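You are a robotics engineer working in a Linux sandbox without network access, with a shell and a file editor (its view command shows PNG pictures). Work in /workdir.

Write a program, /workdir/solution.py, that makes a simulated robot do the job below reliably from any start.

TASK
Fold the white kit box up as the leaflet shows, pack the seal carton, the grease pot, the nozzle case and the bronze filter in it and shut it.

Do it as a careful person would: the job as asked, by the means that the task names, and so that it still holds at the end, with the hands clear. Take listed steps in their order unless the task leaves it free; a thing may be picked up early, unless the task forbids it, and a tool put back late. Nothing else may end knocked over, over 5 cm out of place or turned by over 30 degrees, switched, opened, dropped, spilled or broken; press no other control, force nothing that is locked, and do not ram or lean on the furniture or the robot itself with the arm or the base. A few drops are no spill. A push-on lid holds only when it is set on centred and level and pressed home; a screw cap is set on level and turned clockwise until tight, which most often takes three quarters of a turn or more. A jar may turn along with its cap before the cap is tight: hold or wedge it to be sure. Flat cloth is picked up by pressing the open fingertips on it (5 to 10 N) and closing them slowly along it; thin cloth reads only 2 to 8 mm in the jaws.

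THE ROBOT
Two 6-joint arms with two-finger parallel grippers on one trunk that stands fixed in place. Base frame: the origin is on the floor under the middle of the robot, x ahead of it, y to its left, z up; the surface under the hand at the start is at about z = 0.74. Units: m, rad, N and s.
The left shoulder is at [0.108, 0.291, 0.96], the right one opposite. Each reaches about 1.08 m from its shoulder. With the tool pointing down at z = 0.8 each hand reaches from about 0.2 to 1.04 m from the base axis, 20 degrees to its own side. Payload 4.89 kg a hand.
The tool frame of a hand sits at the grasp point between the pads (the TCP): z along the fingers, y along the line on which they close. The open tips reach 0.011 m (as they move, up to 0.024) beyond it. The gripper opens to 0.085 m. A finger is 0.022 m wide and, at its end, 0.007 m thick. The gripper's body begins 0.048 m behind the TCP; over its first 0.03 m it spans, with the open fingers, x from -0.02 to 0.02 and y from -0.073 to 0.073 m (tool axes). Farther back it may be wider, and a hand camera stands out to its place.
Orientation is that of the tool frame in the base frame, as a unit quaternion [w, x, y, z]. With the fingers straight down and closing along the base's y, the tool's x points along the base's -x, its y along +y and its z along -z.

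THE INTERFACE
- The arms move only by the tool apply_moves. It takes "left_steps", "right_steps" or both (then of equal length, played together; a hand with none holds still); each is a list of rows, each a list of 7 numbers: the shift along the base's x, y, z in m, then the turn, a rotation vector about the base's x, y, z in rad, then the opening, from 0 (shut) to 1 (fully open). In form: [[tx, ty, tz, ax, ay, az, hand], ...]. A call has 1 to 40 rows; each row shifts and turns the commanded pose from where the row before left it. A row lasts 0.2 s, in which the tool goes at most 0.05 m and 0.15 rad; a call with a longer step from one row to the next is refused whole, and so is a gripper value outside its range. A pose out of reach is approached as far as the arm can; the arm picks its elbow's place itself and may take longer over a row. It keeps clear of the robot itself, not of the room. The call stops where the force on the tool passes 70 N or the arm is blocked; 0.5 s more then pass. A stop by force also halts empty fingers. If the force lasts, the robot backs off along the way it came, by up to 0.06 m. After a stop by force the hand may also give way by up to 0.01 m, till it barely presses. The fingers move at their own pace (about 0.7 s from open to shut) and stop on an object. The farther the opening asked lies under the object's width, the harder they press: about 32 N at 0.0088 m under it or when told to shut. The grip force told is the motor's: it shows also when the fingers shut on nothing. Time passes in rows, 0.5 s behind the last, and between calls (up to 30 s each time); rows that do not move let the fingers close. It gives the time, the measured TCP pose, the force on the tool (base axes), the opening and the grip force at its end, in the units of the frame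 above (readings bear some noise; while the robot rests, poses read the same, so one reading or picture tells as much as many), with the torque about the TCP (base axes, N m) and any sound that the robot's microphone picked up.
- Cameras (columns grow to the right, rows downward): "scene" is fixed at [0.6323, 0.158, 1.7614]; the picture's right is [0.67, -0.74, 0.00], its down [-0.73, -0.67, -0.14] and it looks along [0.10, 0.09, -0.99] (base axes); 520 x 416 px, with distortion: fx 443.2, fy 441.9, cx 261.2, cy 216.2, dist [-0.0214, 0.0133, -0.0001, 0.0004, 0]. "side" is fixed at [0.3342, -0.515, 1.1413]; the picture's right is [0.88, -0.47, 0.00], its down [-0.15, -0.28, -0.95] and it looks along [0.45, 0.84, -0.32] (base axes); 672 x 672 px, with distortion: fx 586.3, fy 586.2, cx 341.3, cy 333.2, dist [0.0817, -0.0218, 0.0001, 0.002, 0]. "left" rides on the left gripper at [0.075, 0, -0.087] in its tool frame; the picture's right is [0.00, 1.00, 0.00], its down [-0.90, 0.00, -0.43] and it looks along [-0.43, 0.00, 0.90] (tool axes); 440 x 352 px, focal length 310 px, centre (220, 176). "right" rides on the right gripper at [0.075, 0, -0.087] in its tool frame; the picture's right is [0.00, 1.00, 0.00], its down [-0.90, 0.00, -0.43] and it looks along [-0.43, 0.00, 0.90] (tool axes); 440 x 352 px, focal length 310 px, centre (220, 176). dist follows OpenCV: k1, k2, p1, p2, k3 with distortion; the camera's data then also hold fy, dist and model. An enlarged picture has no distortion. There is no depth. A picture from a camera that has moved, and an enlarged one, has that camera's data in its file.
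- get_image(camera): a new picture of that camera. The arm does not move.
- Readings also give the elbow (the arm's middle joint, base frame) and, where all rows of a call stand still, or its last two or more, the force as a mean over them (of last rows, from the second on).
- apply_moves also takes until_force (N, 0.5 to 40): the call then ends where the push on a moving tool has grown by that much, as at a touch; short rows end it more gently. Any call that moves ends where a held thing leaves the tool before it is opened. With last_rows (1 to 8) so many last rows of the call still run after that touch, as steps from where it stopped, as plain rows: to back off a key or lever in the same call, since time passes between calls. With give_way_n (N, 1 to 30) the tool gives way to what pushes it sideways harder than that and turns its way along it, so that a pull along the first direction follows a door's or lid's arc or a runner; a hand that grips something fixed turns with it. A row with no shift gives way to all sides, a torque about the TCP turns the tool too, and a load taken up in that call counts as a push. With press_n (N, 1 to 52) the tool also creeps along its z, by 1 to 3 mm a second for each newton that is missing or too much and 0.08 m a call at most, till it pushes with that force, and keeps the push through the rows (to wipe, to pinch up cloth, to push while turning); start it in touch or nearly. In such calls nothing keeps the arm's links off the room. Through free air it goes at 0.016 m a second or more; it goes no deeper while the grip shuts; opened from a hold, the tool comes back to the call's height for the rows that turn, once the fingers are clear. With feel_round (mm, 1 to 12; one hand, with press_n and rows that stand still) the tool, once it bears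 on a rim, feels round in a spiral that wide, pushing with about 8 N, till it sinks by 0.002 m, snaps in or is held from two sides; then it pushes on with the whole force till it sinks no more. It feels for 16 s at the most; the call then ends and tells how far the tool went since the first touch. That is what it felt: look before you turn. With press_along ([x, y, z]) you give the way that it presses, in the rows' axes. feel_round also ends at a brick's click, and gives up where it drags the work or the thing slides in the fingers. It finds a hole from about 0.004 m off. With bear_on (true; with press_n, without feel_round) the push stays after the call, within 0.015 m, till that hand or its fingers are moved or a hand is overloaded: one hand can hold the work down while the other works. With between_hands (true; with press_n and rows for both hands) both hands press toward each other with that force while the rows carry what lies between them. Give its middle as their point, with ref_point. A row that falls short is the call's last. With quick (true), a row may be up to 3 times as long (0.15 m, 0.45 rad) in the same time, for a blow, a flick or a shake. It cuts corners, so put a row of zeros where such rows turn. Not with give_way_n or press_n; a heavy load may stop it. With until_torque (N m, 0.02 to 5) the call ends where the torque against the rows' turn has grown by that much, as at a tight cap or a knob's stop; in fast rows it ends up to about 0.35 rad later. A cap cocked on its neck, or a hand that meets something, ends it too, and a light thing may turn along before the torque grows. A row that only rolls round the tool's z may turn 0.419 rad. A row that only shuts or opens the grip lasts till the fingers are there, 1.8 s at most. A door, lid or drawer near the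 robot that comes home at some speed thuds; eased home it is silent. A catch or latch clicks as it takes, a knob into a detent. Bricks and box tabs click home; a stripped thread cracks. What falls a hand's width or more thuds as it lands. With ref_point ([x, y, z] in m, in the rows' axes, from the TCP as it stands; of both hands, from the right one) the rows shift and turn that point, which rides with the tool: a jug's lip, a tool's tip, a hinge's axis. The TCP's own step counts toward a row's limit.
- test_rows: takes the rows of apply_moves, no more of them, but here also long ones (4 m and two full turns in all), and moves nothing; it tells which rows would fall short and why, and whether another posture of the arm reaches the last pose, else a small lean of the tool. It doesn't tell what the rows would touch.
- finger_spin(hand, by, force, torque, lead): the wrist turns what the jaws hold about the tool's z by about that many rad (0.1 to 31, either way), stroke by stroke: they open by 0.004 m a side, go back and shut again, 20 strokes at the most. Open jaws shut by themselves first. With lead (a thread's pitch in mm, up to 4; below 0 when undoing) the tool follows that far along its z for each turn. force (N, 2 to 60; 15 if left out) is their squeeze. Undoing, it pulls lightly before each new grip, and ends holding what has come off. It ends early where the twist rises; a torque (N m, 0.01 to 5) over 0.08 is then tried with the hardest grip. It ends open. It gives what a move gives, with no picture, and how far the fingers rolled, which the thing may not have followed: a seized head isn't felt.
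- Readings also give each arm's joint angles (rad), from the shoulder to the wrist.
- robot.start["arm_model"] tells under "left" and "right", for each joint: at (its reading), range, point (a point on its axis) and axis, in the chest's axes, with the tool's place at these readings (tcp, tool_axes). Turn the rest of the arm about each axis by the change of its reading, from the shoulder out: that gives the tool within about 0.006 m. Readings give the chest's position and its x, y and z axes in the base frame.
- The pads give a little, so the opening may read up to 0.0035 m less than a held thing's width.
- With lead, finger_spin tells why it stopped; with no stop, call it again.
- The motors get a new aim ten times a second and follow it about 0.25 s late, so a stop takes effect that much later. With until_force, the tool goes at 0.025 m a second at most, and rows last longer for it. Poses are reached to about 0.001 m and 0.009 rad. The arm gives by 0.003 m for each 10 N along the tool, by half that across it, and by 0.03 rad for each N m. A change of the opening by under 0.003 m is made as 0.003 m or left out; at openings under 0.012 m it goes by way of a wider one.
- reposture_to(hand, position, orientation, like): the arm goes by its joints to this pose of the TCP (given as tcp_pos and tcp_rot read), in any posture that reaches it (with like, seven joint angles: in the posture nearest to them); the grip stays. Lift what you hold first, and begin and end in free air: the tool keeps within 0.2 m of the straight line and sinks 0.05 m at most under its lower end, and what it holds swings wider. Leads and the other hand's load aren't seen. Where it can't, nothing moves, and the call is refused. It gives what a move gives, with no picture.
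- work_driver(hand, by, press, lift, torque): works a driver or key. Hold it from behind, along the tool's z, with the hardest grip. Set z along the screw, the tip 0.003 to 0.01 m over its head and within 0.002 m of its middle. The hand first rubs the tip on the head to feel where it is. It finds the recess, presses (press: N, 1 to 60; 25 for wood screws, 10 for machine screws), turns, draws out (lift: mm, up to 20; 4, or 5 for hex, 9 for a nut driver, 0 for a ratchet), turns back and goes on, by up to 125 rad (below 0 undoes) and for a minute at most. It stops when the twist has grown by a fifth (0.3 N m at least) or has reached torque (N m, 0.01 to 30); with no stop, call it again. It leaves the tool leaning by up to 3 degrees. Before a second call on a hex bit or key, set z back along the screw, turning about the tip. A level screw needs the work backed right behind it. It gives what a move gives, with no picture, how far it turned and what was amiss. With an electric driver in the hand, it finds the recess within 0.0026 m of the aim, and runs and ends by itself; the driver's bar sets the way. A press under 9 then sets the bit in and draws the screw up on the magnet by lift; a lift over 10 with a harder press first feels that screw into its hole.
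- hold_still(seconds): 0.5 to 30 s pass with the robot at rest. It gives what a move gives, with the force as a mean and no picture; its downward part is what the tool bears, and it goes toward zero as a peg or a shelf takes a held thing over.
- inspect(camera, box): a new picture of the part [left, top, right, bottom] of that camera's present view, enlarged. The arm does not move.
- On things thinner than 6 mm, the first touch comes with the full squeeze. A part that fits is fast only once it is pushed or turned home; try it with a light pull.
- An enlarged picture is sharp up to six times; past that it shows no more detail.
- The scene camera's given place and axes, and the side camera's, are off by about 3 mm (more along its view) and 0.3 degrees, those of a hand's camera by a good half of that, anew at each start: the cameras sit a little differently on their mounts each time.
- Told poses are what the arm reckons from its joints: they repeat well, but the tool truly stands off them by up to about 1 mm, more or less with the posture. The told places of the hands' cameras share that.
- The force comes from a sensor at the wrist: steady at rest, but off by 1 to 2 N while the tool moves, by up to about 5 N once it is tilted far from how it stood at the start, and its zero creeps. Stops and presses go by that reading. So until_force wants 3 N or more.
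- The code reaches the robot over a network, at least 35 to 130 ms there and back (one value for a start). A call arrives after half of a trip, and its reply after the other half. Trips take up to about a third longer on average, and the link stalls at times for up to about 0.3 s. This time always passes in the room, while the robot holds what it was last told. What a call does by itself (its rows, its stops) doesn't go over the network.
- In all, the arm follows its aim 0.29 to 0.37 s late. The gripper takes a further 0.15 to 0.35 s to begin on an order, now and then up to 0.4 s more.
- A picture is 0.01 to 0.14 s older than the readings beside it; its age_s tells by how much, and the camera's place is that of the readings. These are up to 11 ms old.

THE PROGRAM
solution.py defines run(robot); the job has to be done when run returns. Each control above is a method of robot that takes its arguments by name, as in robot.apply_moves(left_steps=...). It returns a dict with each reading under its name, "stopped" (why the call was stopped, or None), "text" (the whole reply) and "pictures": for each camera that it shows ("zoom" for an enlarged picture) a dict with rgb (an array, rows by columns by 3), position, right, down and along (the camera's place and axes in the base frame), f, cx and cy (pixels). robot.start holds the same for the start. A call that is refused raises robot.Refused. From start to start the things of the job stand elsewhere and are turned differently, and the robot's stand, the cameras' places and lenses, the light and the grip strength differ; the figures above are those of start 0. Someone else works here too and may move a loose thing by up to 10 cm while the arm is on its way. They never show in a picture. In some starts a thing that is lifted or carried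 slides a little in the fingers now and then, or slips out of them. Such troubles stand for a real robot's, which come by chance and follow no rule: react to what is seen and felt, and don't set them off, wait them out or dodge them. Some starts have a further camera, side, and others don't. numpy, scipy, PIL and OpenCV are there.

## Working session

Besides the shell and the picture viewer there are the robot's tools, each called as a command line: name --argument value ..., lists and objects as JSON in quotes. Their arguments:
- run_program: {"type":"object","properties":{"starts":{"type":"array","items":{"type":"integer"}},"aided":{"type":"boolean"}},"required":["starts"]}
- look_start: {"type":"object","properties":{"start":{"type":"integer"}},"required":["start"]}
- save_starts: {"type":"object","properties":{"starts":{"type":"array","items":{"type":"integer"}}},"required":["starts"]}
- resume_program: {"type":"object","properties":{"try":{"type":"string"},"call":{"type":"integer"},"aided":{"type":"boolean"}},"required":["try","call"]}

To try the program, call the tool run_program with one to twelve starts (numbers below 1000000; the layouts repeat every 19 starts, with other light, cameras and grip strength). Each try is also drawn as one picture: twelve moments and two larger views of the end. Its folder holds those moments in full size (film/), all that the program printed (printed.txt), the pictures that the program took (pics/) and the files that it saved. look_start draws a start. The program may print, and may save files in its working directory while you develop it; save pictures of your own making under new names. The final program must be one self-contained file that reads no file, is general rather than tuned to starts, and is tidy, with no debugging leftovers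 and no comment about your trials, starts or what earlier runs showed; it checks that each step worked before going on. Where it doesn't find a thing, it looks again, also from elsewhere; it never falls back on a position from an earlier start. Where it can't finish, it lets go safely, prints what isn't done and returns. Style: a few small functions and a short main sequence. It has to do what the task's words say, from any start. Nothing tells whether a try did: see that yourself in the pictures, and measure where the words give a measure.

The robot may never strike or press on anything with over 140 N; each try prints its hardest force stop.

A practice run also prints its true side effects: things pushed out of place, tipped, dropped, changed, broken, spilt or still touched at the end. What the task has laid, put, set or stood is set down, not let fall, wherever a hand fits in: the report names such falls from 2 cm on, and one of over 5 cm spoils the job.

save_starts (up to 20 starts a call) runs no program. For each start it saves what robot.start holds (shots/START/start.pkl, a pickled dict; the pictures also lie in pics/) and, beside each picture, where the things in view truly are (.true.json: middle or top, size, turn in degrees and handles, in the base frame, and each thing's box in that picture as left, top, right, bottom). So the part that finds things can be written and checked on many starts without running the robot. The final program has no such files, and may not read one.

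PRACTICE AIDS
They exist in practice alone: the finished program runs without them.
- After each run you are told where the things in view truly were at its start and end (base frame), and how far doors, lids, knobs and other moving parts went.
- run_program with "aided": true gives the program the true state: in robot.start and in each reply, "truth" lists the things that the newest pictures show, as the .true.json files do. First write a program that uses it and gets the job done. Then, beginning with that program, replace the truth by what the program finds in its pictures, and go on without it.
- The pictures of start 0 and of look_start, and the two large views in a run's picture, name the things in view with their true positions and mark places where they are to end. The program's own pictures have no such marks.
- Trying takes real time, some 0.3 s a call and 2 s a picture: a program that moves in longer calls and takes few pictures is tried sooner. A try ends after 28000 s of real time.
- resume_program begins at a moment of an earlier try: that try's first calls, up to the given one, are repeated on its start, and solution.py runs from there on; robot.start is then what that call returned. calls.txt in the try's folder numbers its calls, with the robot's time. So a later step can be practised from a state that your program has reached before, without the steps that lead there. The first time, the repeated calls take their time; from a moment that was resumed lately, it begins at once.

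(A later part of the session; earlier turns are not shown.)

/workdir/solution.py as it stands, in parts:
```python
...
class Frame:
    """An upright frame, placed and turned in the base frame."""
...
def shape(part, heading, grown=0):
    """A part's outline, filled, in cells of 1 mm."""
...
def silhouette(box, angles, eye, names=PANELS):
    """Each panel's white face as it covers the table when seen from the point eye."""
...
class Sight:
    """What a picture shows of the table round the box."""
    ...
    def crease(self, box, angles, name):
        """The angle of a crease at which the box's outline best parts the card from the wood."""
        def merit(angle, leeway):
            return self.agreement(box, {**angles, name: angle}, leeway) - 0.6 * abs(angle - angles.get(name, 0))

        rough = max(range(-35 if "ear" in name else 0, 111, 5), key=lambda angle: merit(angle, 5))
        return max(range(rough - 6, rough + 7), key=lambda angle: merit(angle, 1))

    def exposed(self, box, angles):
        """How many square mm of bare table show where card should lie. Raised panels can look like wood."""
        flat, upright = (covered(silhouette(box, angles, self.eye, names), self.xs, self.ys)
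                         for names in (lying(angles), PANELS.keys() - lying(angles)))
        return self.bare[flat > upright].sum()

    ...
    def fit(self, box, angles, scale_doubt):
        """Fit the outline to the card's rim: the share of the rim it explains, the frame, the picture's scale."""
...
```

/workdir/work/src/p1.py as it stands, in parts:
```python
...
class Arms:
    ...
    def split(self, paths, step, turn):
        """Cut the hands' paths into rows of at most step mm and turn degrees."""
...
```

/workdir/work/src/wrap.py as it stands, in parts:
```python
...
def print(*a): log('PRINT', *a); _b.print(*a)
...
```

```bash
cd /workdir; cat solution.py | sed -n 520,1040p
```

```text
    """Look at the flaps on one hand's side from the other side, so that they show against the table."""
    look(job, *creases, eye=(x, -50 * SIGN[hand], 380), cam=180 - 90 * SIGN[hand])


def calibrated(job):
    return job.zoom != 1


def calibrate(job):
    """Two opposite views of the blank tell how far the left camera's place and lens are off the told ones."""
    scale = look(job, eye=(55, 15, 400), cam=270)
    opposite = job.box.origin
    job.zoom = (scale + look(job)) / 2
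    job.offset = (opposite - job.box.origin) / 2


# ---------------------------------------------------------------- touching

def lift(job, *hands, height=HIGH):
    arms, level = job.arms, job.table.origin[2] + height
    arms.travel({hand: raised(arms.aim[hand], max(level - arms.tips(hand)[2], 10)) for hand in hands}, exact=False)


def touch(job, hand, pose):
    """Bring a hand down on a surface that it should meet at this pose."""
    job.arms.move({hand: raised(pose, 30)})
    touched = job.arms.lower(hand, raised(pose, -10))
    require(touched and abs(job.arms.aim[hand][2] - pose[2]) < 8, "a fingertip did not land where it should")


def hold_down(job, hand, pose):
    """Press the card to the table at this pose and keep pressing."""
    touch(job, hand, pose)
    job.arms.move({hand: [job.arms.aim[hand]] * 5}, press_n=30, press_along=[0, 0, -1], bear_on=True)


def table_known(job):
    return job.table is not ROUGH_TABLE


def feel_table(job):
    """Find the table's height with a fingertip."""
    chart(job)
    pose = free_spot(job).tip(0, 0, 0, 180)
    job.arms.travel({"left": [raised(pose, HIGH), raised(pose, 40)]})
    require(job.arms.move({"left": raised(pose, -30)}, step=1.2, until_force=4), "the table is not felt")
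    job.table = Frame(0, 0, job.arms.tips("left")[2] + 0.3)
    lift(job, "left")


def let_go(job):
    """Set down and release whatever is held, and take the hands up: last the one that holds the box down."""
    arms = job.arms
    for hand in sorted(HANDS, key=lambda hand: arms.force(hand)[2]):
        if arms.gap(hand) > arms.aim[hand][6] + 2:
            if arms.gap(hand) > 15:
                arms.lower(hand, raised(arms.aim[hand], -80))
            arms.grip(hand, min(arms.gap(hand) + 20, 85))
        lift(job, hand, height=200 if job.angle("back wall") > 20 else HIGH)


# ---------------------------------------------------------------- moving the parts

def free_spot(job):
    """A bare place in the row that runs along the table's left side."""
    room = cv2.distanceTransform(np.uint8(job.wood | (CHART_X < job.front + 6)[:, None]), cv2.DIST_L2, 5) * 2
    room = np.minimum(room[:, np.searchsorted(CHART_Y, job.row)], 62)
    room[(CHART_X < job.front + 50) | (CHART_X > min(job.front + 390, 910))] = 0
    return job.table.sub(CHART_X[room.argmax()], job.row)


def obstacles(job):
    """The cells of the chart where something stands."""
    card = footprint(job.box, job.angles, CHART_X, CHART_Y, lying(job.angles))
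    card = cv2.erode(card, square(9)) if job.angle("front wall") > 45 else cv2.dilate(card, square(9))
    return cv2.morphologyEx(np.uint8(~(job.wood | card).astype(bool) & (CHART_X > job.front + 6)[:, None]),
                            cv2.MORPH_OPEN, square(3))


def choose_grasp(job, part, packing):
    """The left hand's camera heading, lean and the width between its pads that best clear the neighbours."""
    place, blocked, options = job.parts[part], obstacles(job), []
    shoulder = np.array(job.arms.robot.start["arm_model"]["left"]["point"][0][:2]) * 1000
    for turn in range(0, 360, 90 if part.length > part.width else 15):
        cam, width = (place.heading + turn) % 360, part.length if turn % 180 else part.width
        out, along = np.meshgrid(np.arange(width / 2 + 10, 74, 2), np.arange(-18, 19, 3))
        out, along = np.r_[out, -out].ravel(), np.r_[along, along].ravel()
        x, y, _ = place.sub(0, 0, turn).world(np.c_[along, out, 0 * out]).T
        hits = blocked[np.searchsorted(CHART_X[:-1], x), np.searchsorted(CHART_Y[:-1], y)]
        crowding = np.mean(hits * np.where(abs(out) < width / 2 + 22, 40, 10))
        for lean in (0, 20, 35):
            wrist = place.origin[:2] + 262 * np.sin(np.radians(lean)) * unit(cam)
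            if 45 <= cam <= 315 and wrist[1] < job.row + 12 and np.linalg.norm(wrist - shoulder) < 880:
                awkward = (width > part.width) * (2 if packing else 0.15) + lean / 200 + abs(cam - 225) / 2000
                options.append((crowding + awkward, cam, lean, width))
    require(options, f"the {part.name} is out of reach")
    return min(options)[1:]


def carry(job, part, packing=False):
    """Take a part to its berth in the box, or else to the row. It stays as low as it can on the way."""
    arms, place = job.arms, job.parts[part]
    cam, lean, width = choose_grasp(job, part, packing)

    def over(frame, height, heading, gap=width - 8):
        low_corner = 11 * np.sin(np.radians(lean))
        return opened(Frame(*frame.origin).tip(0, 0, 6 + low_corner + height, heading, lean, gap=width), gap)

    wide = min(width + 24, 85)
    arms.travel({"left": [over(place, HIGH, cam, wide), over(place, 50, cam, wide)]})
    score, seen = match_part(part, arms.picture("left"), place, 12)
    require(score > 0.3 and abs(wrap(seen.heading - place.heading, 180)) < 15, f"the {part.name} is not where it was")
    require(not arms.lower("left", over(seen, 0, cam, wide)), f"the fingers met something over the {part.name}")
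    require(abs(arms.grip("left", width - 8) - width + 1) < 4, f"the {part.name} is not held squarely")

    if packing and width == part.width and lean <= 20:
        goal, turned = job.box.sub(*part.berth), job.box.heading + 180
    else:
        goal, turned = free_spot(job), 270 if width == part.width else 180
    halt = job.table.sub(goal.origin[0], min(job.box.origin[1] + 150, job.row - 90))
    height = 52 if packing else 30
    low = 30 if seen.origin[1] > halt.origin[1] else height
    arms.move({"left": [over(seen, low, cam), over(halt, low, cam), over(halt, low, turned),
                        over(halt, height, turned), over(goal, height, turned)]}, step=25, laden=True)
    arms.lower("left", over(goal, -8, turned))
    if arms.aim["left"][2] > over(goal, 15, turned)[2]:
        arms.move({"left": [over(goal, height, turned), over(halt, height, turned)]}, step=25)
        raise Setback(f"something is in the way of the {part.name}")
    arms.grip("left", min(width + 14, 85))
    lift(job, "left")


def parts_in_the_way(job):
    return sorted((part for part in PARTS if job.parts[part].origin[1] < job.row - 25),
                  key=lambda part: -job.parts[part].origin[1])


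def parts_aside(job):
    find_parts(job)
    return not parts_in_the_way(job)


def set_a_part_aside(job):
    carry(job, parts_in_the_way(job)[0])


def parts_to_pack(job):
    return [part for part in PARTS if np.linalg.norm(job.box.local(job.parts[part].origin)[:2] - part.berth) > 12]


def parts_packed(job):
    find_parts(job)
    look(job, "back wall", "lid", eye=FRONT_EYE)
    return not parts_to_pack(job)


def pack_a_part(job):
    carry(job, parts_to_pack(job)[0], packing=True)


# ---------------------------------------------------------------- sliding the blank into place

def work_place(job):
    """Where both hands reach all round the box, with its front wall's flap over the table's edge."""
    return job.table.sub(max(job.front + 84, 490), 160)


def blank_in_place(job):
    look(job)
    x, y, _ = work_place(job).local(job.box.origin)
    return abs(x) < 4 and abs(y) < 8 and abs(wrap(job.box.heading)) < 3


def slide_blank(job):
    """Press both hands' fingertips on the blank and slide it. A large turn is made in the middle of the table."""
    arms, start = job.arms, np.array([*job.box.origin[:2], wrap(job.box.heading)])
    if abs(start[2]) < 36:
        error = [*work_place(job).origin[:2], 0] - start
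        overshoot = np.clip(0.6 * error, [-10, -5, -5], [10, 5, 5])  # the fingertips slip
        turn, way = error[2], np.linspace(start, start + error + overshoot, 5)
    else:
        turn, middle = np.clip(-start[2], -70, 70), np.array([job.front + 160, job.row - 285])
        way = [start] + [[*middle - 57 * unit(heading), heading] for heading in start[2] + np.linspace(0, turn, 9)]
    spread = 95 * unit(100 - turn / 2 - start[2])
    paths = {}
    for hand in HANDS:
        spots = [job.table.sub(*place).sub(*([15, 0] + SIGN[hand] * spread), -start[2] - turn / 2) for place in way]
        paths[hand] = np.array([spot.tip(0, 0, 7, 135 * SIGN[hand], 20, gap=20) for spot in spots])
    arms.travel({hand: raised(paths[hand][0], HIGH) for hand in HANDS})
    for hand in HANDS:
        touch(job, hand, paths[hand][0])
    arms.move({hand: raised(path, arms.aim[hand][2] - 5 - path[0, 2]) for hand, path in paths.items()}, step=12)
    job.box = job.table.sub(*way[-1])
    lift(job, *HANDS)


# ---------------------------------------------------------------- folding

def underside(angle, radius):
    """A point (out, up) from a crease on the outer face of its flap."""
    return radius * unit(angle) + 1.5 * unit(angle - 90) + [0, 1.5]


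def push(job, hand, flap, cam, points, step=10, roll=0):
    """Lead the near lower edge of the upright closed fingers through points (out, up) from a crease."""
    half = 6.5 if cam else 11
    job.arms.move({hand: [flap.tip(out + half, 0, up, cam, roll=roll) for out, up in points]}, step=step)


def peel(job, hand, flap, cam, length, bite=18, to=52, overhang=False):
    """Raise a flat flap: press the fingers' back against its edge, and swing the edge up by friction.

    The fingertips rest on the table. Beside a flap that overhangs it they go lower, where they are thicker.
    """
    arms = job.arms
    flap = flap.sub(7 * overhang, 0)
    push(job, hand, flap, cam, [(length + 8, 20)], step=40)
    zero = arms.force(hand)

    def pressure():
        return flap.turn.inv().apply(arms.force(hand) - zero)[0]

    touched = arms.lower(hand, flap.tip(length + 14.5, 0, -14, cam))
    level = flap.local(arms.tips(hand))[2] - 0.8
    require((touched or overhang) and level < 2, "a fingertip did not land beside the flap")
    out = length - 3
    for _ in range(5):
        push(job, hand, flap, cam, [(out, level)], step=3)
        if pressure() > bite - 2:
            break
        out -= min(5, (bite - pressure()) / 2.5)
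    edge = flap.local(arms.tips(hand))[0] - 6.5
    if edge > length - 7:  # else the flap was off the table already
        require(pressure() > bite - 4 and edge < length + 7, "the flap's edge is not felt")
        inward, low = edge - out, level
        for angle in to * np.array([0.04, 0.1, 0.18, 0.3, 0.45, 0.62, 0.8, 1]):
            out, level = edge * unit(angle) + [-inward, low]
            push(job, hand, flap, cam, [(out, level)], step=4)
            require(pressure() > 1.5 or angle > 25, "the flap slipped off the fingers")
            inward += max(0, (bite - 2) * (1 - angle / to) - pressure()) / 2.5
    push(job, hand, flap, cam, [(length + 10, level), (length + 10, max(level, 30))])


def take_hold(job, hand, hover, holder):
    """Bring a hand to its hover pose, and hold the card down with the other."""
    job.arms.travel({hand: hover, OTHER[hand]: raised(holder, HIGH)})
    hold_down(job, OTHER[hand], holder)


def side_up(job, hand):
    look_across(job, hand, 40, hand + " side")
    return job.angle(hand + " side") > 82


def fold_side(job, hand):
    """Card springs back, so the side is bent nearly flat and held there a while."""
    s, flap = SIGN[hand], job.box.sub(0, 86.5 * SIGN[hand], 90 * SIGN[hand])
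    take_hold(job, hand, flap.tip(60, 0, 90, 90 * s), job.box.tip(0, -43 * s, 5, -90 * s, 17, gap=42))
    if job.angle(hand + " side") < 65:
        peel(job, hand, flap, 90 * s, 43.5)
    push(job, hand, flap, 0, [(54, 34), (54, 12)], step=40)
    push(job, hand, flap, 0, [(28, 14)] + [underside(a, 33) for a in (60, 75, 90, 105, 120, 135, 145, 158)])
    job.arms.wait(10)
    push(job, hand, flap, 0, [underside(a, 33) for a in (140, 120, 100, 80, 60)] + [(30, 30)])
    job.angles.update({hand + " side": 90, hand + " front ear": -20, hand + " back ear": -20})
    lift(job, *HANDS)


def ears_in(job, hand):
    look_across(job, hand, -90, hand + " front ear")
    look_across(job, hand, 60, hand + " side", hand + " back ear")
    return min(job.angle(hand + " front ear"), job.angle(hand + " back ear")) > 55


def fold_ears(job, hand):
    """Sweep each ear round its crease, rising so that it clears the base's slots, then set the side upright."""
    arms, box, s = job.arms, job.box, SIGN[hand]
    take_hold(job, hand, box.tip(-94, 135 * s, 90, 90 * s), box.tip(0, -43 * s, 5, -90 * s, 17, gap=42))
    for ear, end in ((hand + " front ear", -1), (hand + " back ear", 1)):
        def at(along, inward, z):
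            return box.tip(end * (66 + along), s * (86.5 - inward), z, 90 * s)

        def arc(*angles):
            return [at(*38 * unit(a), np.interp(a, [10, 90, 110, 140], [11, 18, 18, 14])) for a in angles]

        if job.angle(ear) <= 55:
            arms.move({hand: [at(28, -48, 65), at(28, -48, 11)]})
            caught = arms.move({hand: arc(-30, -10, 10, 30, 50, 70, 90, 110, 125)}, step=15, until_force=7)
            require(not caught, "an ear caught on the base")
            arms.move({hand: arc(151, 151)}, step=10)
            arms.move({hand: arc(120, 95, 70, 40) + [at(32, 26, 65)]}, step=30)
            job.angles[ear] = 86
    arms.move({hand: [box.tip(0, 118 * s, z, 90 * s) for z in (65, 25)]})
    arms.move({hand: [box.tip(0, y * s, 25, 90 * s) for y in (96.5, 96.5, 96.5, 118)]}, step=8)
    lift(job, *HANDS)


def front_locked(job):
    look(job, "front wall", eye=FRONT_EYE)
    return job.arms.clicks > 0 and job.angle("front wall") > 80


def roll_front_wall(job):
    """Raise the front flap and curl its inner wall over the ears; it springs half back."""
    arms, box = job.arms, job.box
    peel(job, "right", box.sub(-69, -10, 180), 90, 91.5, bite=11, to=64, overhang=True)
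    arms.move({"right": box.tip(-178, -10, 28, -90)})
    arms.move({"right": [box.tip(x, -10, z, -90) for x, z in ((-154, 33), (-140, 48), (-120, 61), (-98, 68))]}, step=12)
    curl = [(-80, 72, 3), (-66, 71, 6), (-54, 66, 10), (-43, 59, 10), (-32, 56, 10), (-23, 55, 10), (-25, 54, 10),
            (-27, 53, 10), (-29, 52, 10), (-29, 47, 10), (-29, 42, 10), (-30, 36, 10), (-32, 31, 10), (-35, 26, 10),
            (-37, 20, 5), (-40, 16, 0)]
    arms.move({"right": [box.tip(x, -10, z, -90, roll=-tilt) for x, z, tilt in curl]}, step=4)
    arms.wait(4)
    arms.move({"right": [box.tip(x, -10, z, -90, roll=-10) for x, z in ((-25, 25), (-25, 60), (-50, 100))]}, step=10)
    job.angles.update({"front wall": 51, "wall top": 56, "inner wall": 34})


def astride(job, x, z, tilt, gap):
    """The pose that puts the right hand's outer fingertip at x, z and the other one over the base."""
    return job.box.tip(x, -10, z, -90, roll=-tilt, gap=gap, beside=(0, gap / 2))


def squeeze_front_wall(job):
    """Slip the open fingers down over the curled wall, close them on its layers and tell their thickness."""
    arms = job.arms
    arms.move({"right": [astride(job, -106, 90, 33, 68)] * 5 + [astride(job, -106, 30, 33, 68)]}, step=20)
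    for way in [(-88, 34, 33, 68), (-69, 39, 33, 55), (-68, 39, 33, 38), (-70, 36, 15, 38), (-71, 30, 10, 38),
                (-71, 22, 6, 33), (-71, 16, 3, 29), (-71, 12, 0, 25), (-71, 7, 0, 25)]:
        arms.move({"right": [astride(job, *way)] * 3}, step=8)
    lift(job, "left", height=90)
    for gap in (20, 15):
        arms.move({"right": [astride(job, -71, 7, 0, gap)] * 4})
    for _ in range(10):  # the tabs scrape over the base only as the creases yield
        thickness = arms.grip("right", 0)
        if not 11 < thickness < 25:
            break
        arms.wait(5)
    arms.move({"right": raised(arms.aim["right"], -4)}, step=2)
    return thickness


def lock_tabs(job):
    """Wipe the inner wall's foot outward and down, so that its tabs find their slots, then press them home."""
    arms, box = job.arms, job.box
    arms.move({"right": [astride(job, x, z, -6, 33) for x, z in ((-85, 16), (-102, 16), (-102, 6), (-85, 10))]}, step=2)
    lift(job, "right", height=80)
    lift(job, "left", height=80)
    for y in (0, 45, -45):
        arms.travel({"right": [box.tip(-62, y, 70, -90)] * 4, "left": [box.tip(60, 200, HIGH, 90)] * 4})
        arms.move({"right": [box.tip(-62, y, z, -90) for z in [50] + [34] * 12 + [55]]}, step=2)
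        if arms.clicks > 1:
            break
    lift(job, "right")


def fold_front_wall(job):
    look(job)
    holder = job.box.tip(22, 5, 8, 45, 30)
    take_hold(job, "right", job.box.tip(-180, -10, 70, -90), holder)
    roll_front_wall(job)
    thickness = squeeze_front_wall(job)
    hold_down(job, "left", holder)
    job.arms.grip("right", thickness + 24)
    require(7 < thickness < 20, "the inner wall did not come down")
    job.angles.update(dict.fromkeys(["front wall", "wall top", "inner wall", "left front ear", "right front ear"], 90))
    lock_tabs(job)


def wing_up(job, hand):
    look_across(job, hand, 110, hand + " wing")
    return job.angle(hand + " wing") > 88


def fold_wing(job, hand):
    """The wing is pressed flat on the lid, from where it springs back to just past upright."""
    arms, s, flap = job.arms, SIGN[hand], job.box.sub(168, 82 * SIGN[hand], 90 * SIGN[hand])
    take_hold(job, hand, flap.tip(52, 0, 70, 90 * s), job.box.tip(168, -45 * s, 5, -90 * s, 17, gap=42))
    again = job.angle(hand + " wing") > 70
    if job.angle(hand + " wing") < 65:
        peel(job, hand, flap, 90 * s, 35.5)
    push(job, hand, flap, 0, [(46, 30), (46, 10)], step=40, roll=8 * s)
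    push(job, hand, flap, 0, [(22, 11)] + [underside(a, 25) for a in range(60, 166, 15)], roll=8 * s)
    arms.move({hand: [arms.aim[hand]] * (40 if again else 10)}, press_n=22)
    push(job, hand, flap, 0, [underside(a, 25) for a in range(150, 69, -20)] + [(25, 30), (25, 60)], roll=8 * s)
    job.angles[hand + " wing"] = 95
    lift(job, *HANDS, height=90)


def tuck_up(job):
    look(job, "tuck", eye=(220, 0, 330), cam=315)
    return job.angle("tuck") > 32


def fold_tuck(job):
    """The tuck is creased only lightly: its spring against the front wall is what keeps the lid shut."""
    flap = job.box.sub(240, 35)
    take_hold(job, "left", flap.tip(48, 0, 65, 90), job.box.tip(185, 10, 8, -135, 30))
    peel(job, "left", flap, 90, 35.5)
    push(job, "left", flap, 90, [(44, 10), (22, 11)] + [underside(a, 25) for a in range(60, 121, 15)])
    push(job, "left", flap, 90, [underside(a, 25) for a in (100, 80, 60)] + [(35, 30), (35, 60)])
    job.angles["tuck"] = 56
    lift(job, *HANDS, height=70)


def lid_up(job):
    look(job, "back wall", "lid")
    return job.angle("back wall") > 25


def raise_lid(job):
    """Take the left wing, and swing the back wall upright by it for a while."""
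    arms, box = job.arms, job.box

    def on_wing(wall, slope, gap, back=0):
        x, z = [69, 1.5] + 44 * unit(wall) + 37 * unit(slope) + 14 * unit(slope + 90) + back * unit(slope + 85)
        return box.tip(x, 80.5, z, 180, slope - 20, 4, gap)

    wall, slope = job.angle("back wall"), job.angle("back wall") + job.angle("lid")
    take_hold(job, "left", on_wing(wall, slope, 30, 60), box.tip(20, -4, 8, -135, 25))
    arms.move({"left": on_wing(wall, slope, 30)}, step=20)
    require(arms.grip("left", 0) > 0.5, "the wing is not between the fingers")
    arms.move({"left": [on_wing(a, 0.82 * a, 0) for a in np.linspace(wall, 88, 10)]}, step=6, turn=4)
    arms.wait(5)
    arms.move({"left": [on_wing(a, 71, 0) for a in (75, 60, 50)]}, step=8, turn=4)
    arms.grip("left", 30)
    arms.move({"left": on_wing(50, 71, 30, 60)})
    job.angles.update({"back wall": 41, "lid": 5})
    lift(job, "right", height=70)
    arms.travel({"right": box.tip(-20, -130, HIGH, -135, 25)})
    lift(job, "left", height=200)


# ---------------------------------------------------------------- shutting

def lid_shut(job):
    if job.angle("back wall") < 70:
        look(job, "back wall", "lid", eye=FRONT_EYE)
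        return False
    look(job, "lid", eye=(-40, 220, 280), lean=15)
    return job.angle("lid") > 84


def shut_lid(job):
    """The left hand brings the lid over and pins its crease; the right one steadies the box, then feeds the tuck in."""
    arms, box = job.arms, job.box

    def before(x, z):
        return box.tip(x, -10, z, 180, 30, 10, beside=(-11, 0))

    def behind(x, z, lean=0):
        return box.tip(x, 10, z, 180, -lean, -10, beside=(11, 0))

    def on_crease(slope, deep):
        x, z = [70, 45.5 - deep] + 5 * unit(180 - slope) + 1.5 * unit(90 - slope)
        return box.tip(x, 10, z + 1, 180, -slope, -10)

    arms.travel({"right": [before(-64, 100)] * 2, "left": [box.tip(150, 40, 230, 180, 0, -10), behind(240, 200)]})
    touch(job, "right", before(-64, 44))
    arms.move({"right": raised(arms.aim["right"], -9), "left": behind(235, 90)})
    arms.move({"left": [behind(*way) for way in [(200, 100), (160, 122), (130, 135), (100, 143), (70, 145), (35, 135),
                                                 (15, 105, 5), (25, 75, 12), (42, 60, 20)]]}, step=10)
    arms.move({"left": [on_crease(22, 0), on_crease(22, 10)]}, step=4)
    job.angles.update({"back wall": 90, "lid": 70})
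    arms.move({"right": raised(arms.aim["right"], 12)}, step=4)
    arms.travel({"right": [before(-100, 60), before(-100, 100), before(-76, 100)]})
    arms.move({"right": [before(-64, 83), before(-56, 77), before(-48, 74)]}, step=3)
    arms.move({"right": [before(-47, 68), before(-48, 62), before(-50, 56)],
               "left": [on_crease(slope, 10) for slope in (19, 16, 13)]}, step=2)
    arms.move({"left": on_crease(9, 12)}, step=2, turn=1)
    arms.move({"right": [before(-80, 62), before(-100, 120)]}, step=20)
    arms.move({"left": on_crease(3, 12)}, step=2, turn=1)
    arms.move({"right": [box.tip(-35, -10, z, 180, 30, 10) for z in (100, 70)]})
    arms.move({"right": box.tip(-35, -10, 52, 180, 30, 10)}, step=3)
    arms.move({"left": [raised(arms.aim["left"], 14), box.tip(100, 20, 140, 180, 0, -10)]}, step=10)
    job.angles.update({"lid": 90, "tuck": 90})
    lift(job, "right")


# ---------------------------------------------------------------- the job

def achieve(job, what, done, act, *args, tries=4):
    """Look, and act until what is seen shows the step done."""
    for tries_left in range(tries, -1, -1):
        try:
            if done(job, *args):
                return
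            if tries_left:
                act(job, *args)
        except Setback as trouble:
            print(f"Trouble ({what}): {trouble}.")
            with suppress(Setback):
                let_go(job)
    raise Setback(what)


def run(robot):
    job = Job(robot)
    try:
        achieve(job, "find the table", table_known, feel_table)
        achieve(job, "set the parts aside", parts_aside, set_a_part_aside, tries=9)
        achieve(job, "slide the blank into place", blank_in_place, slide_blank, tries=10)
        achieve(job, "calibrate the camera", calibrated, calibrate)
        for hand in ("right", "left"):
            achieve(job, f"fold the {hand} side up", side_up, fold_side, hand)
        for hand in ("right", "left"):
            achieve(job, f"fold the {hand} ears in", ears_in, fold_ears, hand)
        achieve(job, "lock the front wall", front_locked, fold_front_wall)
        for hand in ("right", "left"):
            achieve(job, f"fold the {hand} wing up", wing_up, fold_wing, hand)
        achieve(job, "fold the tuck up", tuck_up, fold_tuck)
        achieve(job, "raise the lid", lid_up, raise_lid)
        achieve(job, "pack the parts", parts_packed, pack_a_part, tries=12)
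        achieve(job, "shut the lid", lid_shut, shut_lid)
        print("The box is folded, packed and shut.")
    except Setback as trouble:
        print(f"Not done: {trouble}, and all that follows it.")
    with suppress(Setback):
        job.arms.travel(job.rest())
```

```bash
cd /workdir; ls work work/src; cat work/fin.sh work/mk.sh; cat runs/098_start3016/pics/157_left.json; sed -n 110,140p runs/098_start3016/calls.txt | cut -c1-150
```

```text
work:
a.png
b.png
blank_raw.png
clear.py
data.py
dev.py
e1.py
e2.py
ev.pkl
ev.py
ev2.pkl
ev2.py
fe.py
fin.sh
fs.py
fw.py
fw_ok.py
hand.py
items_m.py
l.sh
l2
last.sh
lg
lib.py
m0.png
m1.png
mk.sh
mont.py
p2d_old.py
pk.py
prim.py
pv.py
rect.py
sheet.py
snap
sq.py
src
st.py
stats.py
t1.py
t2.py
t_box.py
t_items.py
t_v.py
th.py
top.py
v.png

work/src:
d.py
d1.py
d2.py
inf.py
p1.py
p2a.py
p2b.py
p2d.py
p3.py
p4.py
res.py
sq2.py
wrap.py
#!/bin/bash
cd /workdir/work/src; cat p1.py p2a.py p2b.py p2d.py p3.py p4.py | grep -v "^ *log(" | python3 -c "import sys;print(sys.stdin.read().rstrip())" > /workdir/solution.py
python3 -m py_compile /workdir/solution.py; python3 -m pyflakes /workdir/solution.py 2>/dev/null; rm -rf /workdir/__pycache__; awk 'length>120{print FILENAME": "FNR": "length}' /workdir/solution.py; wc -l /workdir/solution.py
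#!/bin/bash
# dev build: program + optional dev snippet + logging wrapper
cd /workdir/work/src; cat p1.py p2a.py p2b.py p2d.py p3.py p4.py $1 wrap.py > /workdir/solution.py; python3 -m py_compile /workdir/solution.py && python3 -m pyflakes /workdir/solution.py 2>/dev/null | head; rm -rf /workdir/__pycache__
{"position": [0.4896, 0.2126, 1.12], "right": [-1.0, 0.0029, 0.007], "down": [0.003, 1.0, 0.0074], "along": [-0.0069, 0.0075, -0.9999], "f": 309.7, "cx": 220.0, "cy": 176.0, "age_s": 0.034}110 260.0 s apply_moves
111 261.0 s apply_moves
112 262.1 s apply_moves
113 263.1 s apply_moves
114 264.1 s apply_moves
115 265.1 s apply_moves
116 266.9 s apply_moves
117 270.2 s apply_moves
118 273.3 s apply_moves
119 283.8 s hold_still
120 286.9 s apply_moves
121 288.0 s apply_moves
122 289.2 s apply_moves
123 292.7 s apply_moves
124 292.7 s get_image
125 299.0 s apply_moves
126 299.0 s get_image
127 302.9 s apply_moves
128 302.9 s get_image
129 306.4 s apply_moves
130 306.5 s get_image
131 308.9 s apply_moves
132 309.0 s get_image
133 309.2 s get_image
134 316.2 s apply_moves
135 316.2 s get_image
136 320.4 s apply_moves
137 320.4 s get_image
138 323.9 s apply_moves
139 323.9 s get_image
140 326.4 s apply_moves
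```

```bash
cd /workdir/work; cat > t_fail.py <<'EOF'
import sys, json, importlib.util, numpy as np, cv2
from PIL import Image
spec = importlib.util.spec_from_file_location("S", sys.argv[1] if len(sys.argv)>1 else "/workdir/solution.py"); S = importlib.util.module_from_spec(spec); spec.loader.exec_module(S)
def load(p):
    d = json.load(open(p+".json")); d["rgb"] = np.array(Image.open(p+".png").convert("RGB")); 
    for k in ("position","right","down","along"): d[k]=np.array(d[k])
    return d
pic = load("/workdir/runs/098_start3016/pics/157_left")
box = S.Frame(580,161,740,-1)
ang = {"left side":88,"right side":88,"left front ear":-20,"left back ear":-20,"right front ear":-20,"right back ear":-20}
s = S.Sight(pic, box, 494)
for _ in range(2):
    ang = {**ang, "right front ear": s.crease(box, ang, "right front ear")}
    share, box, scale = s.fit(box, ang, 0.1)
    print(share, box.origin, box.heading, scale, s.exposed(box, ang), ang["right front ear"], len(s.rim))
im = np.dstack([s.wood, s.white, s.white])*200
im = np.uint8(im).copy()
for f in S.silhouette(box, ang, s.eye):
    cv2.polylines(im, [np.int32((f-[s.xs[0], s.ys[0]])[:, ::-1])], True, (0,0,255))
for x,y in s.rim: im[int(x-s.xs[0]), int(y-s.ys[0])] = (255,255,0)
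Image.fromarray(im).resize((im.shape[1]*2, im.shape[0]*2), 0).save("v.png")
EOF
python3 t_fail.py
```

```text
1.0 [579.84672403 163.27470775 740.        ] -1.2926120226892144 1.0000377383230954 1720.0283 74 259
1.0 [579.80124253 163.32452514 740.        ] -1.3010241925998955 1.0000376971592368 1721.3733 74 259
```

View /workdir/work/v.png

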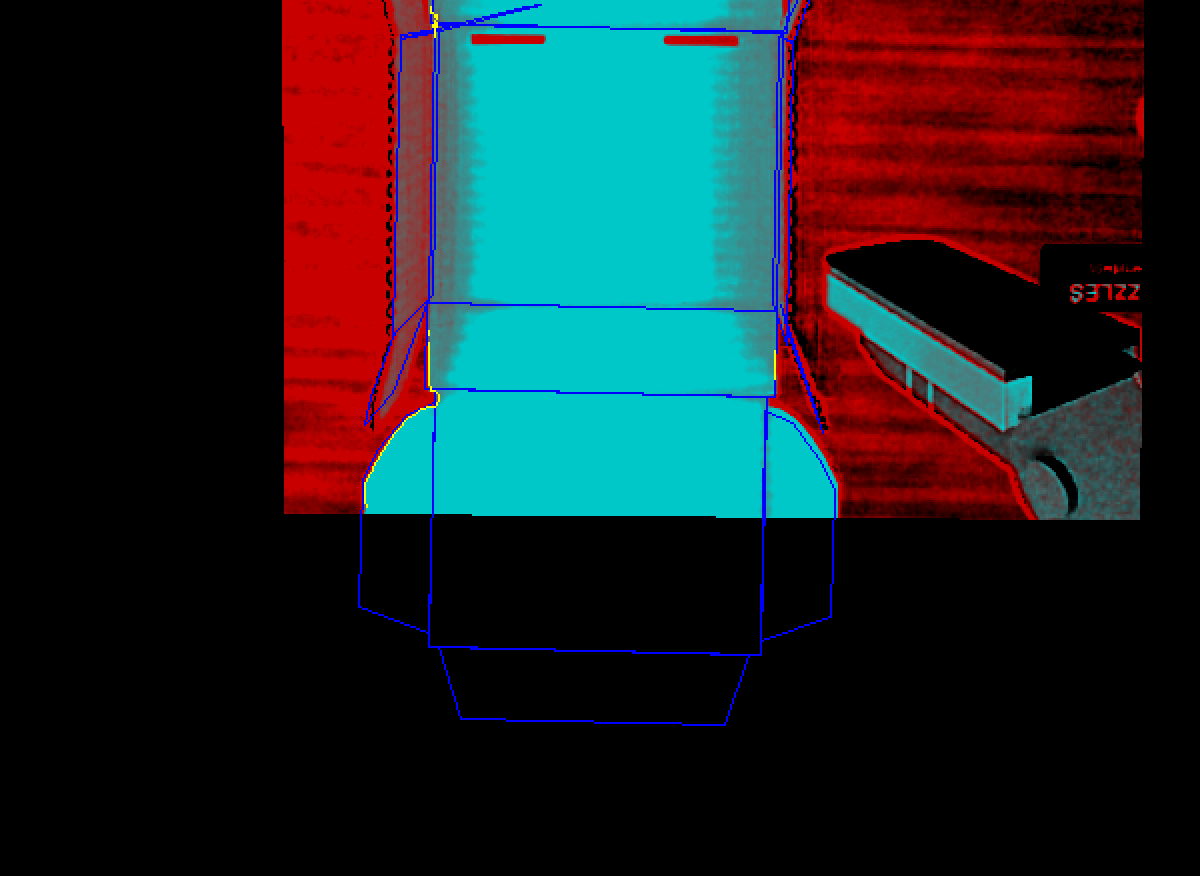

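```bash
cd /workdir/work; cat > t_col.py <<'EOF'
import numpy as np
from PIL import Image
im = np.float32(Image.open("/workdir/runs/098_start3016/pics/157_left.png").convert("RGB"))
px = im[::3,::3].reshape(-1,3); px = px[(px[:,2]<0.78*px[:,0])&(px.mean(1)>50)]
print(len(px), np.median(px,0))
WOOD=np.float32([190,155,108]); g=WOOD/np.median(px,0)
for n,(x,y) in dict(wood_top=(120,15),wood_top2=(30,20),wood_bot=(150,280),wood_bot2=(30,260),wall=(130,50),ear=(225,50),bear=(60,50),base=(140,140),base_edge=(140,66),base_edge2=(140,200),floor=(260,240),floor2=(350,20),lid=(20,120)).items():
    c=im[y-1:y+2,x-1:x+2].mean((0,1)); r,gg,b=c*g+4
    print(n,c.round(), "cool %.2f"%(np.log(b/r)+.54), "light %.2f"%((r+gg+b)/1000))
Image.fromarray(np.uint8(im)).resize((1320,1056),Image.BICUBIC).save("v.png")
EOF
python3 t_col.py
```

```text
6212 [175. 142. 102.]
wood_top [242. 187. 129.] cool -0.10 light 0.62
wood_top2 [229. 174. 118.] cool -0.13 light 0.58
wood_bot [194. 146.  94.] cool -0.19 light 0.48
wood_bot2 [225. 174. 115.] cool -0.14 light 0.57
wall [179. 159. 132.] cool 0.22 light 0.52
ear [146. 126. 103.] cool 0.18 light 0.42
bear [155. 136. 111.] cool 0.19 light 0.45
base [255. 255. 237.] cool 0.44 light 0.82
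base_edge [162. 144. 122.] cool 0.24 light 0.47
base_edge2 [218. 197. 172.] cool 0.28 light 0.65
floor [153. 139. 120.] cool 0.28 light 0.46
floor2 [128. 117. 103.] cool 0.30 light 0.39
lid [254. 254. 229.] cool 0.41 light 0.81
```

View /workdir/work/v.png

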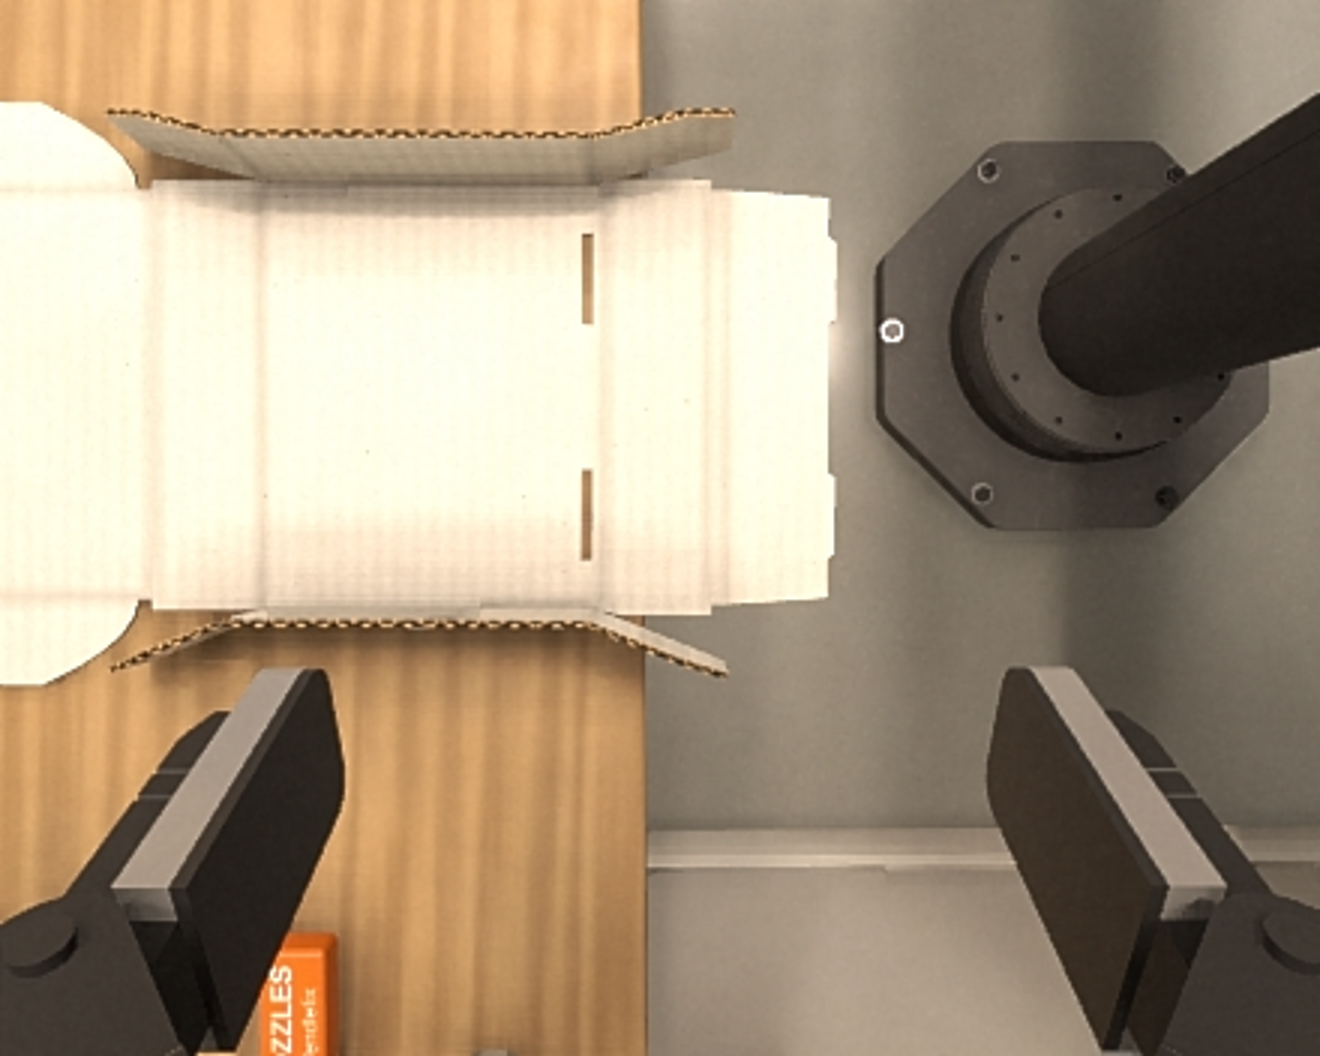

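```bash
cd /workdir/work; cat > t_wb.py <<'EOF'
import numpy as np, glob, os, collections
from PIL import Image
from multiprocessing import Pool
def f(p):
    im = np.float32(Image.open(p).convert("RGB"))
    al = im[::3,::3].reshape(-1,3); al=al[al.mean(1)>50]
    px = al[(al[:,2]<0.78*al[:,0])]
    if len(px)==0: return p,0,0,0,0,0,0
    old=np.median(px,0)
    bl=px[:,2]/px[:,0]
    q=px[bl<1.15*np.percentile(bl,25)]
    new=np.median(q,0)
    return p,np.log(old[2]/old[0]),np.log(new[2]/new[0]),len(px),len(q),np.log(old.sum()/new.sum()),np.percentile(bl,25)
ps=[p for r in sorted(glob.glob("/workdir/runs/09[3-8]_*")) for p in sorted(glob.glob(r+"/pics/*.png")) if "side" not in p]
print(len(ps))
res=Pool(8).map(f,ps,50)
by=collections.defaultdict(list)
for p,o,n,a,b,l,q in res: by[(p.split("/")[3],p.split("_")[-1][:-4])].append((o,n,a,b,l,p))
for k,v in by.items():
    if k[1]!="left": continue
    o=np.array([x[0] for x in v]); n=np.array([x[1] for x in v]); a=np.array([x[2] for x in v])
    print(k[0], len(v), "old %.2f [%.2f %.2f]"%(np.median(o),o.min(),o.max()), "new %.2f [%.2f %.2f]"%(np.median(n),n.min(),n.max()), "maxdiff %.2f"%abs(o-n).max(), "minpx",a.min())
for cam in ("right","scene"):
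    v=[x for k,vv in by.items() if k[1]==cam for x in vv]
    o=np.array([x[0] for x in v]); n=np.array([x[1] for x in v])
    print(cam,len(v),np.percentile(o,[0,5,50,95,100]).round(2),np.percentile(n,[0,5,50,95,100]).round(2),np.percentile(abs(o-n),[50,90,99,100]).round(2))
EOF
python3 t_wb.py
```

```text
1635
094_start1000 5 old -0.53 [-0.56 -0.52] new -0.55 [-0.56 -0.52] maxdiff 0.01 minpx 4590
095_start1022 1 old -0.55 [-0.55 -0.55] new -0.56 [-0.56 -0.56] maxdiff 0.01 minpx 5810
096_start1022 6 old -0.54 [-0.56 -0.53] new -0.56 [-0.57 -0.55] maxdiff 0.02 minpx 5458
097_start2007 66 old -0.60 [-0.64 -0.53] new -0.61 [-0.64 -0.54] maxdiff 0.03 minpx 3729
097_start2008 71 old -0.57 [-0.61 -0.50] new -0.58 [-0.61 -0.51] maxdiff 0.07 minpx 3582
097_start2010 67 old -0.58 [-0.62 -0.53] new -0.59 [-0.62 -0.54] maxdiff 0.03 minpx 3615
097_start2013 66 old -0.54 [-0.58 -0.47] new -0.54 [-0.58 -0.47] maxdiff 0.02 minpx 3436
097_start2014 67 old -0.60 [-0.64 -0.53] new -0.61 [-0.64 -0.54] maxdiff 0.04 minpx 3651
097_start2015 63 old -0.51 [-0.55 -0.46] new -0.51 [-0.56 -0.47] maxdiff 0.02 minpx 3308
097_start2016 66 old -0.63 [-0.68 -0.56] new -0.65 [-0.69 -0.58] maxdiff 0.03 minpx 3488
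097_start2017 66 old -0.63 [-0.69 -0.59] new -0.65 [-0.69 -0.60] maxdiff 0.04 minpx 4593
098_start3006 67 old -0.50 [-0.55 -0.43] new -0.51 [-0.55 -0.44] maxdiff 0.03 minpx 3355
098_start3007 67 old -0.57 [-0.62 -0.51] new -0.58 [-0.64 -0.51] maxdiff 0.02 minpx 3597
098_start3008 65 old -0.60 [-0.66 -0.54] new -0.61 [-0.65 -0.55] maxdiff 0.02 minpx 3763
098_start3009 80 old -0.60 [-0.65 -0.52] new -0.61 [-0.67 -0.53] maxdiff 0.03 minpx 3579
098_start3010 69 old -0.55 [-0.60 -0.48] new -0.55 [-0.61 -0.48] maxdiff 0.03 minpx 3519
098_start3011 66 old -0.63 [-0.67 -0.57] new -0.65 [-0.69 -0.58] maxdiff 0.04 minpx 3582
098_start3012 63 old -0.67 [-0.74 -0.59] new -0.70 [-0.75 -0.65] maxdiff 0.14 minpx 4572
098_start3013 74 old -0.52 [-0.57 -0.45] new -0.52 [-0.57 -0.45] maxdiff 0.02 minpx 3144
098_start3014 63 old -0.52 [-0.55 -0.46] new -0.53 [-0.56 -0.47] maxdiff 0.03 minpx 3765
098_start3015 67 old -0.55 [-0.60 -0.50] new -0.57 [-0.60 -0.51] maxdiff 0.06 minpx 3356
098_start3016 50 old -0.65 [-0.71 -0.53] new -0.71 [-0.75 -0.65] maxdiff 0.19 minpx 6115
098_start3018 77 old -0.60 [-0.63 -0.55] new -0.61 [-0.64 -0.56] maxdiff 0.03 minpx 3372
right 251 [-0.69 -0.65 -0.54 -0.46 -0.39] [-0.69 -0.66 -0.54 -0.47 -0.39] [0.01 0.01 0.03 0.1 ]
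scene 32 [-0.61 -0.6  -0.58 -0.47 -0.46] [-0.66 -0.64 -0.61 -0.47 -0.46] [0.01 0.03 0.09 0.11]
```

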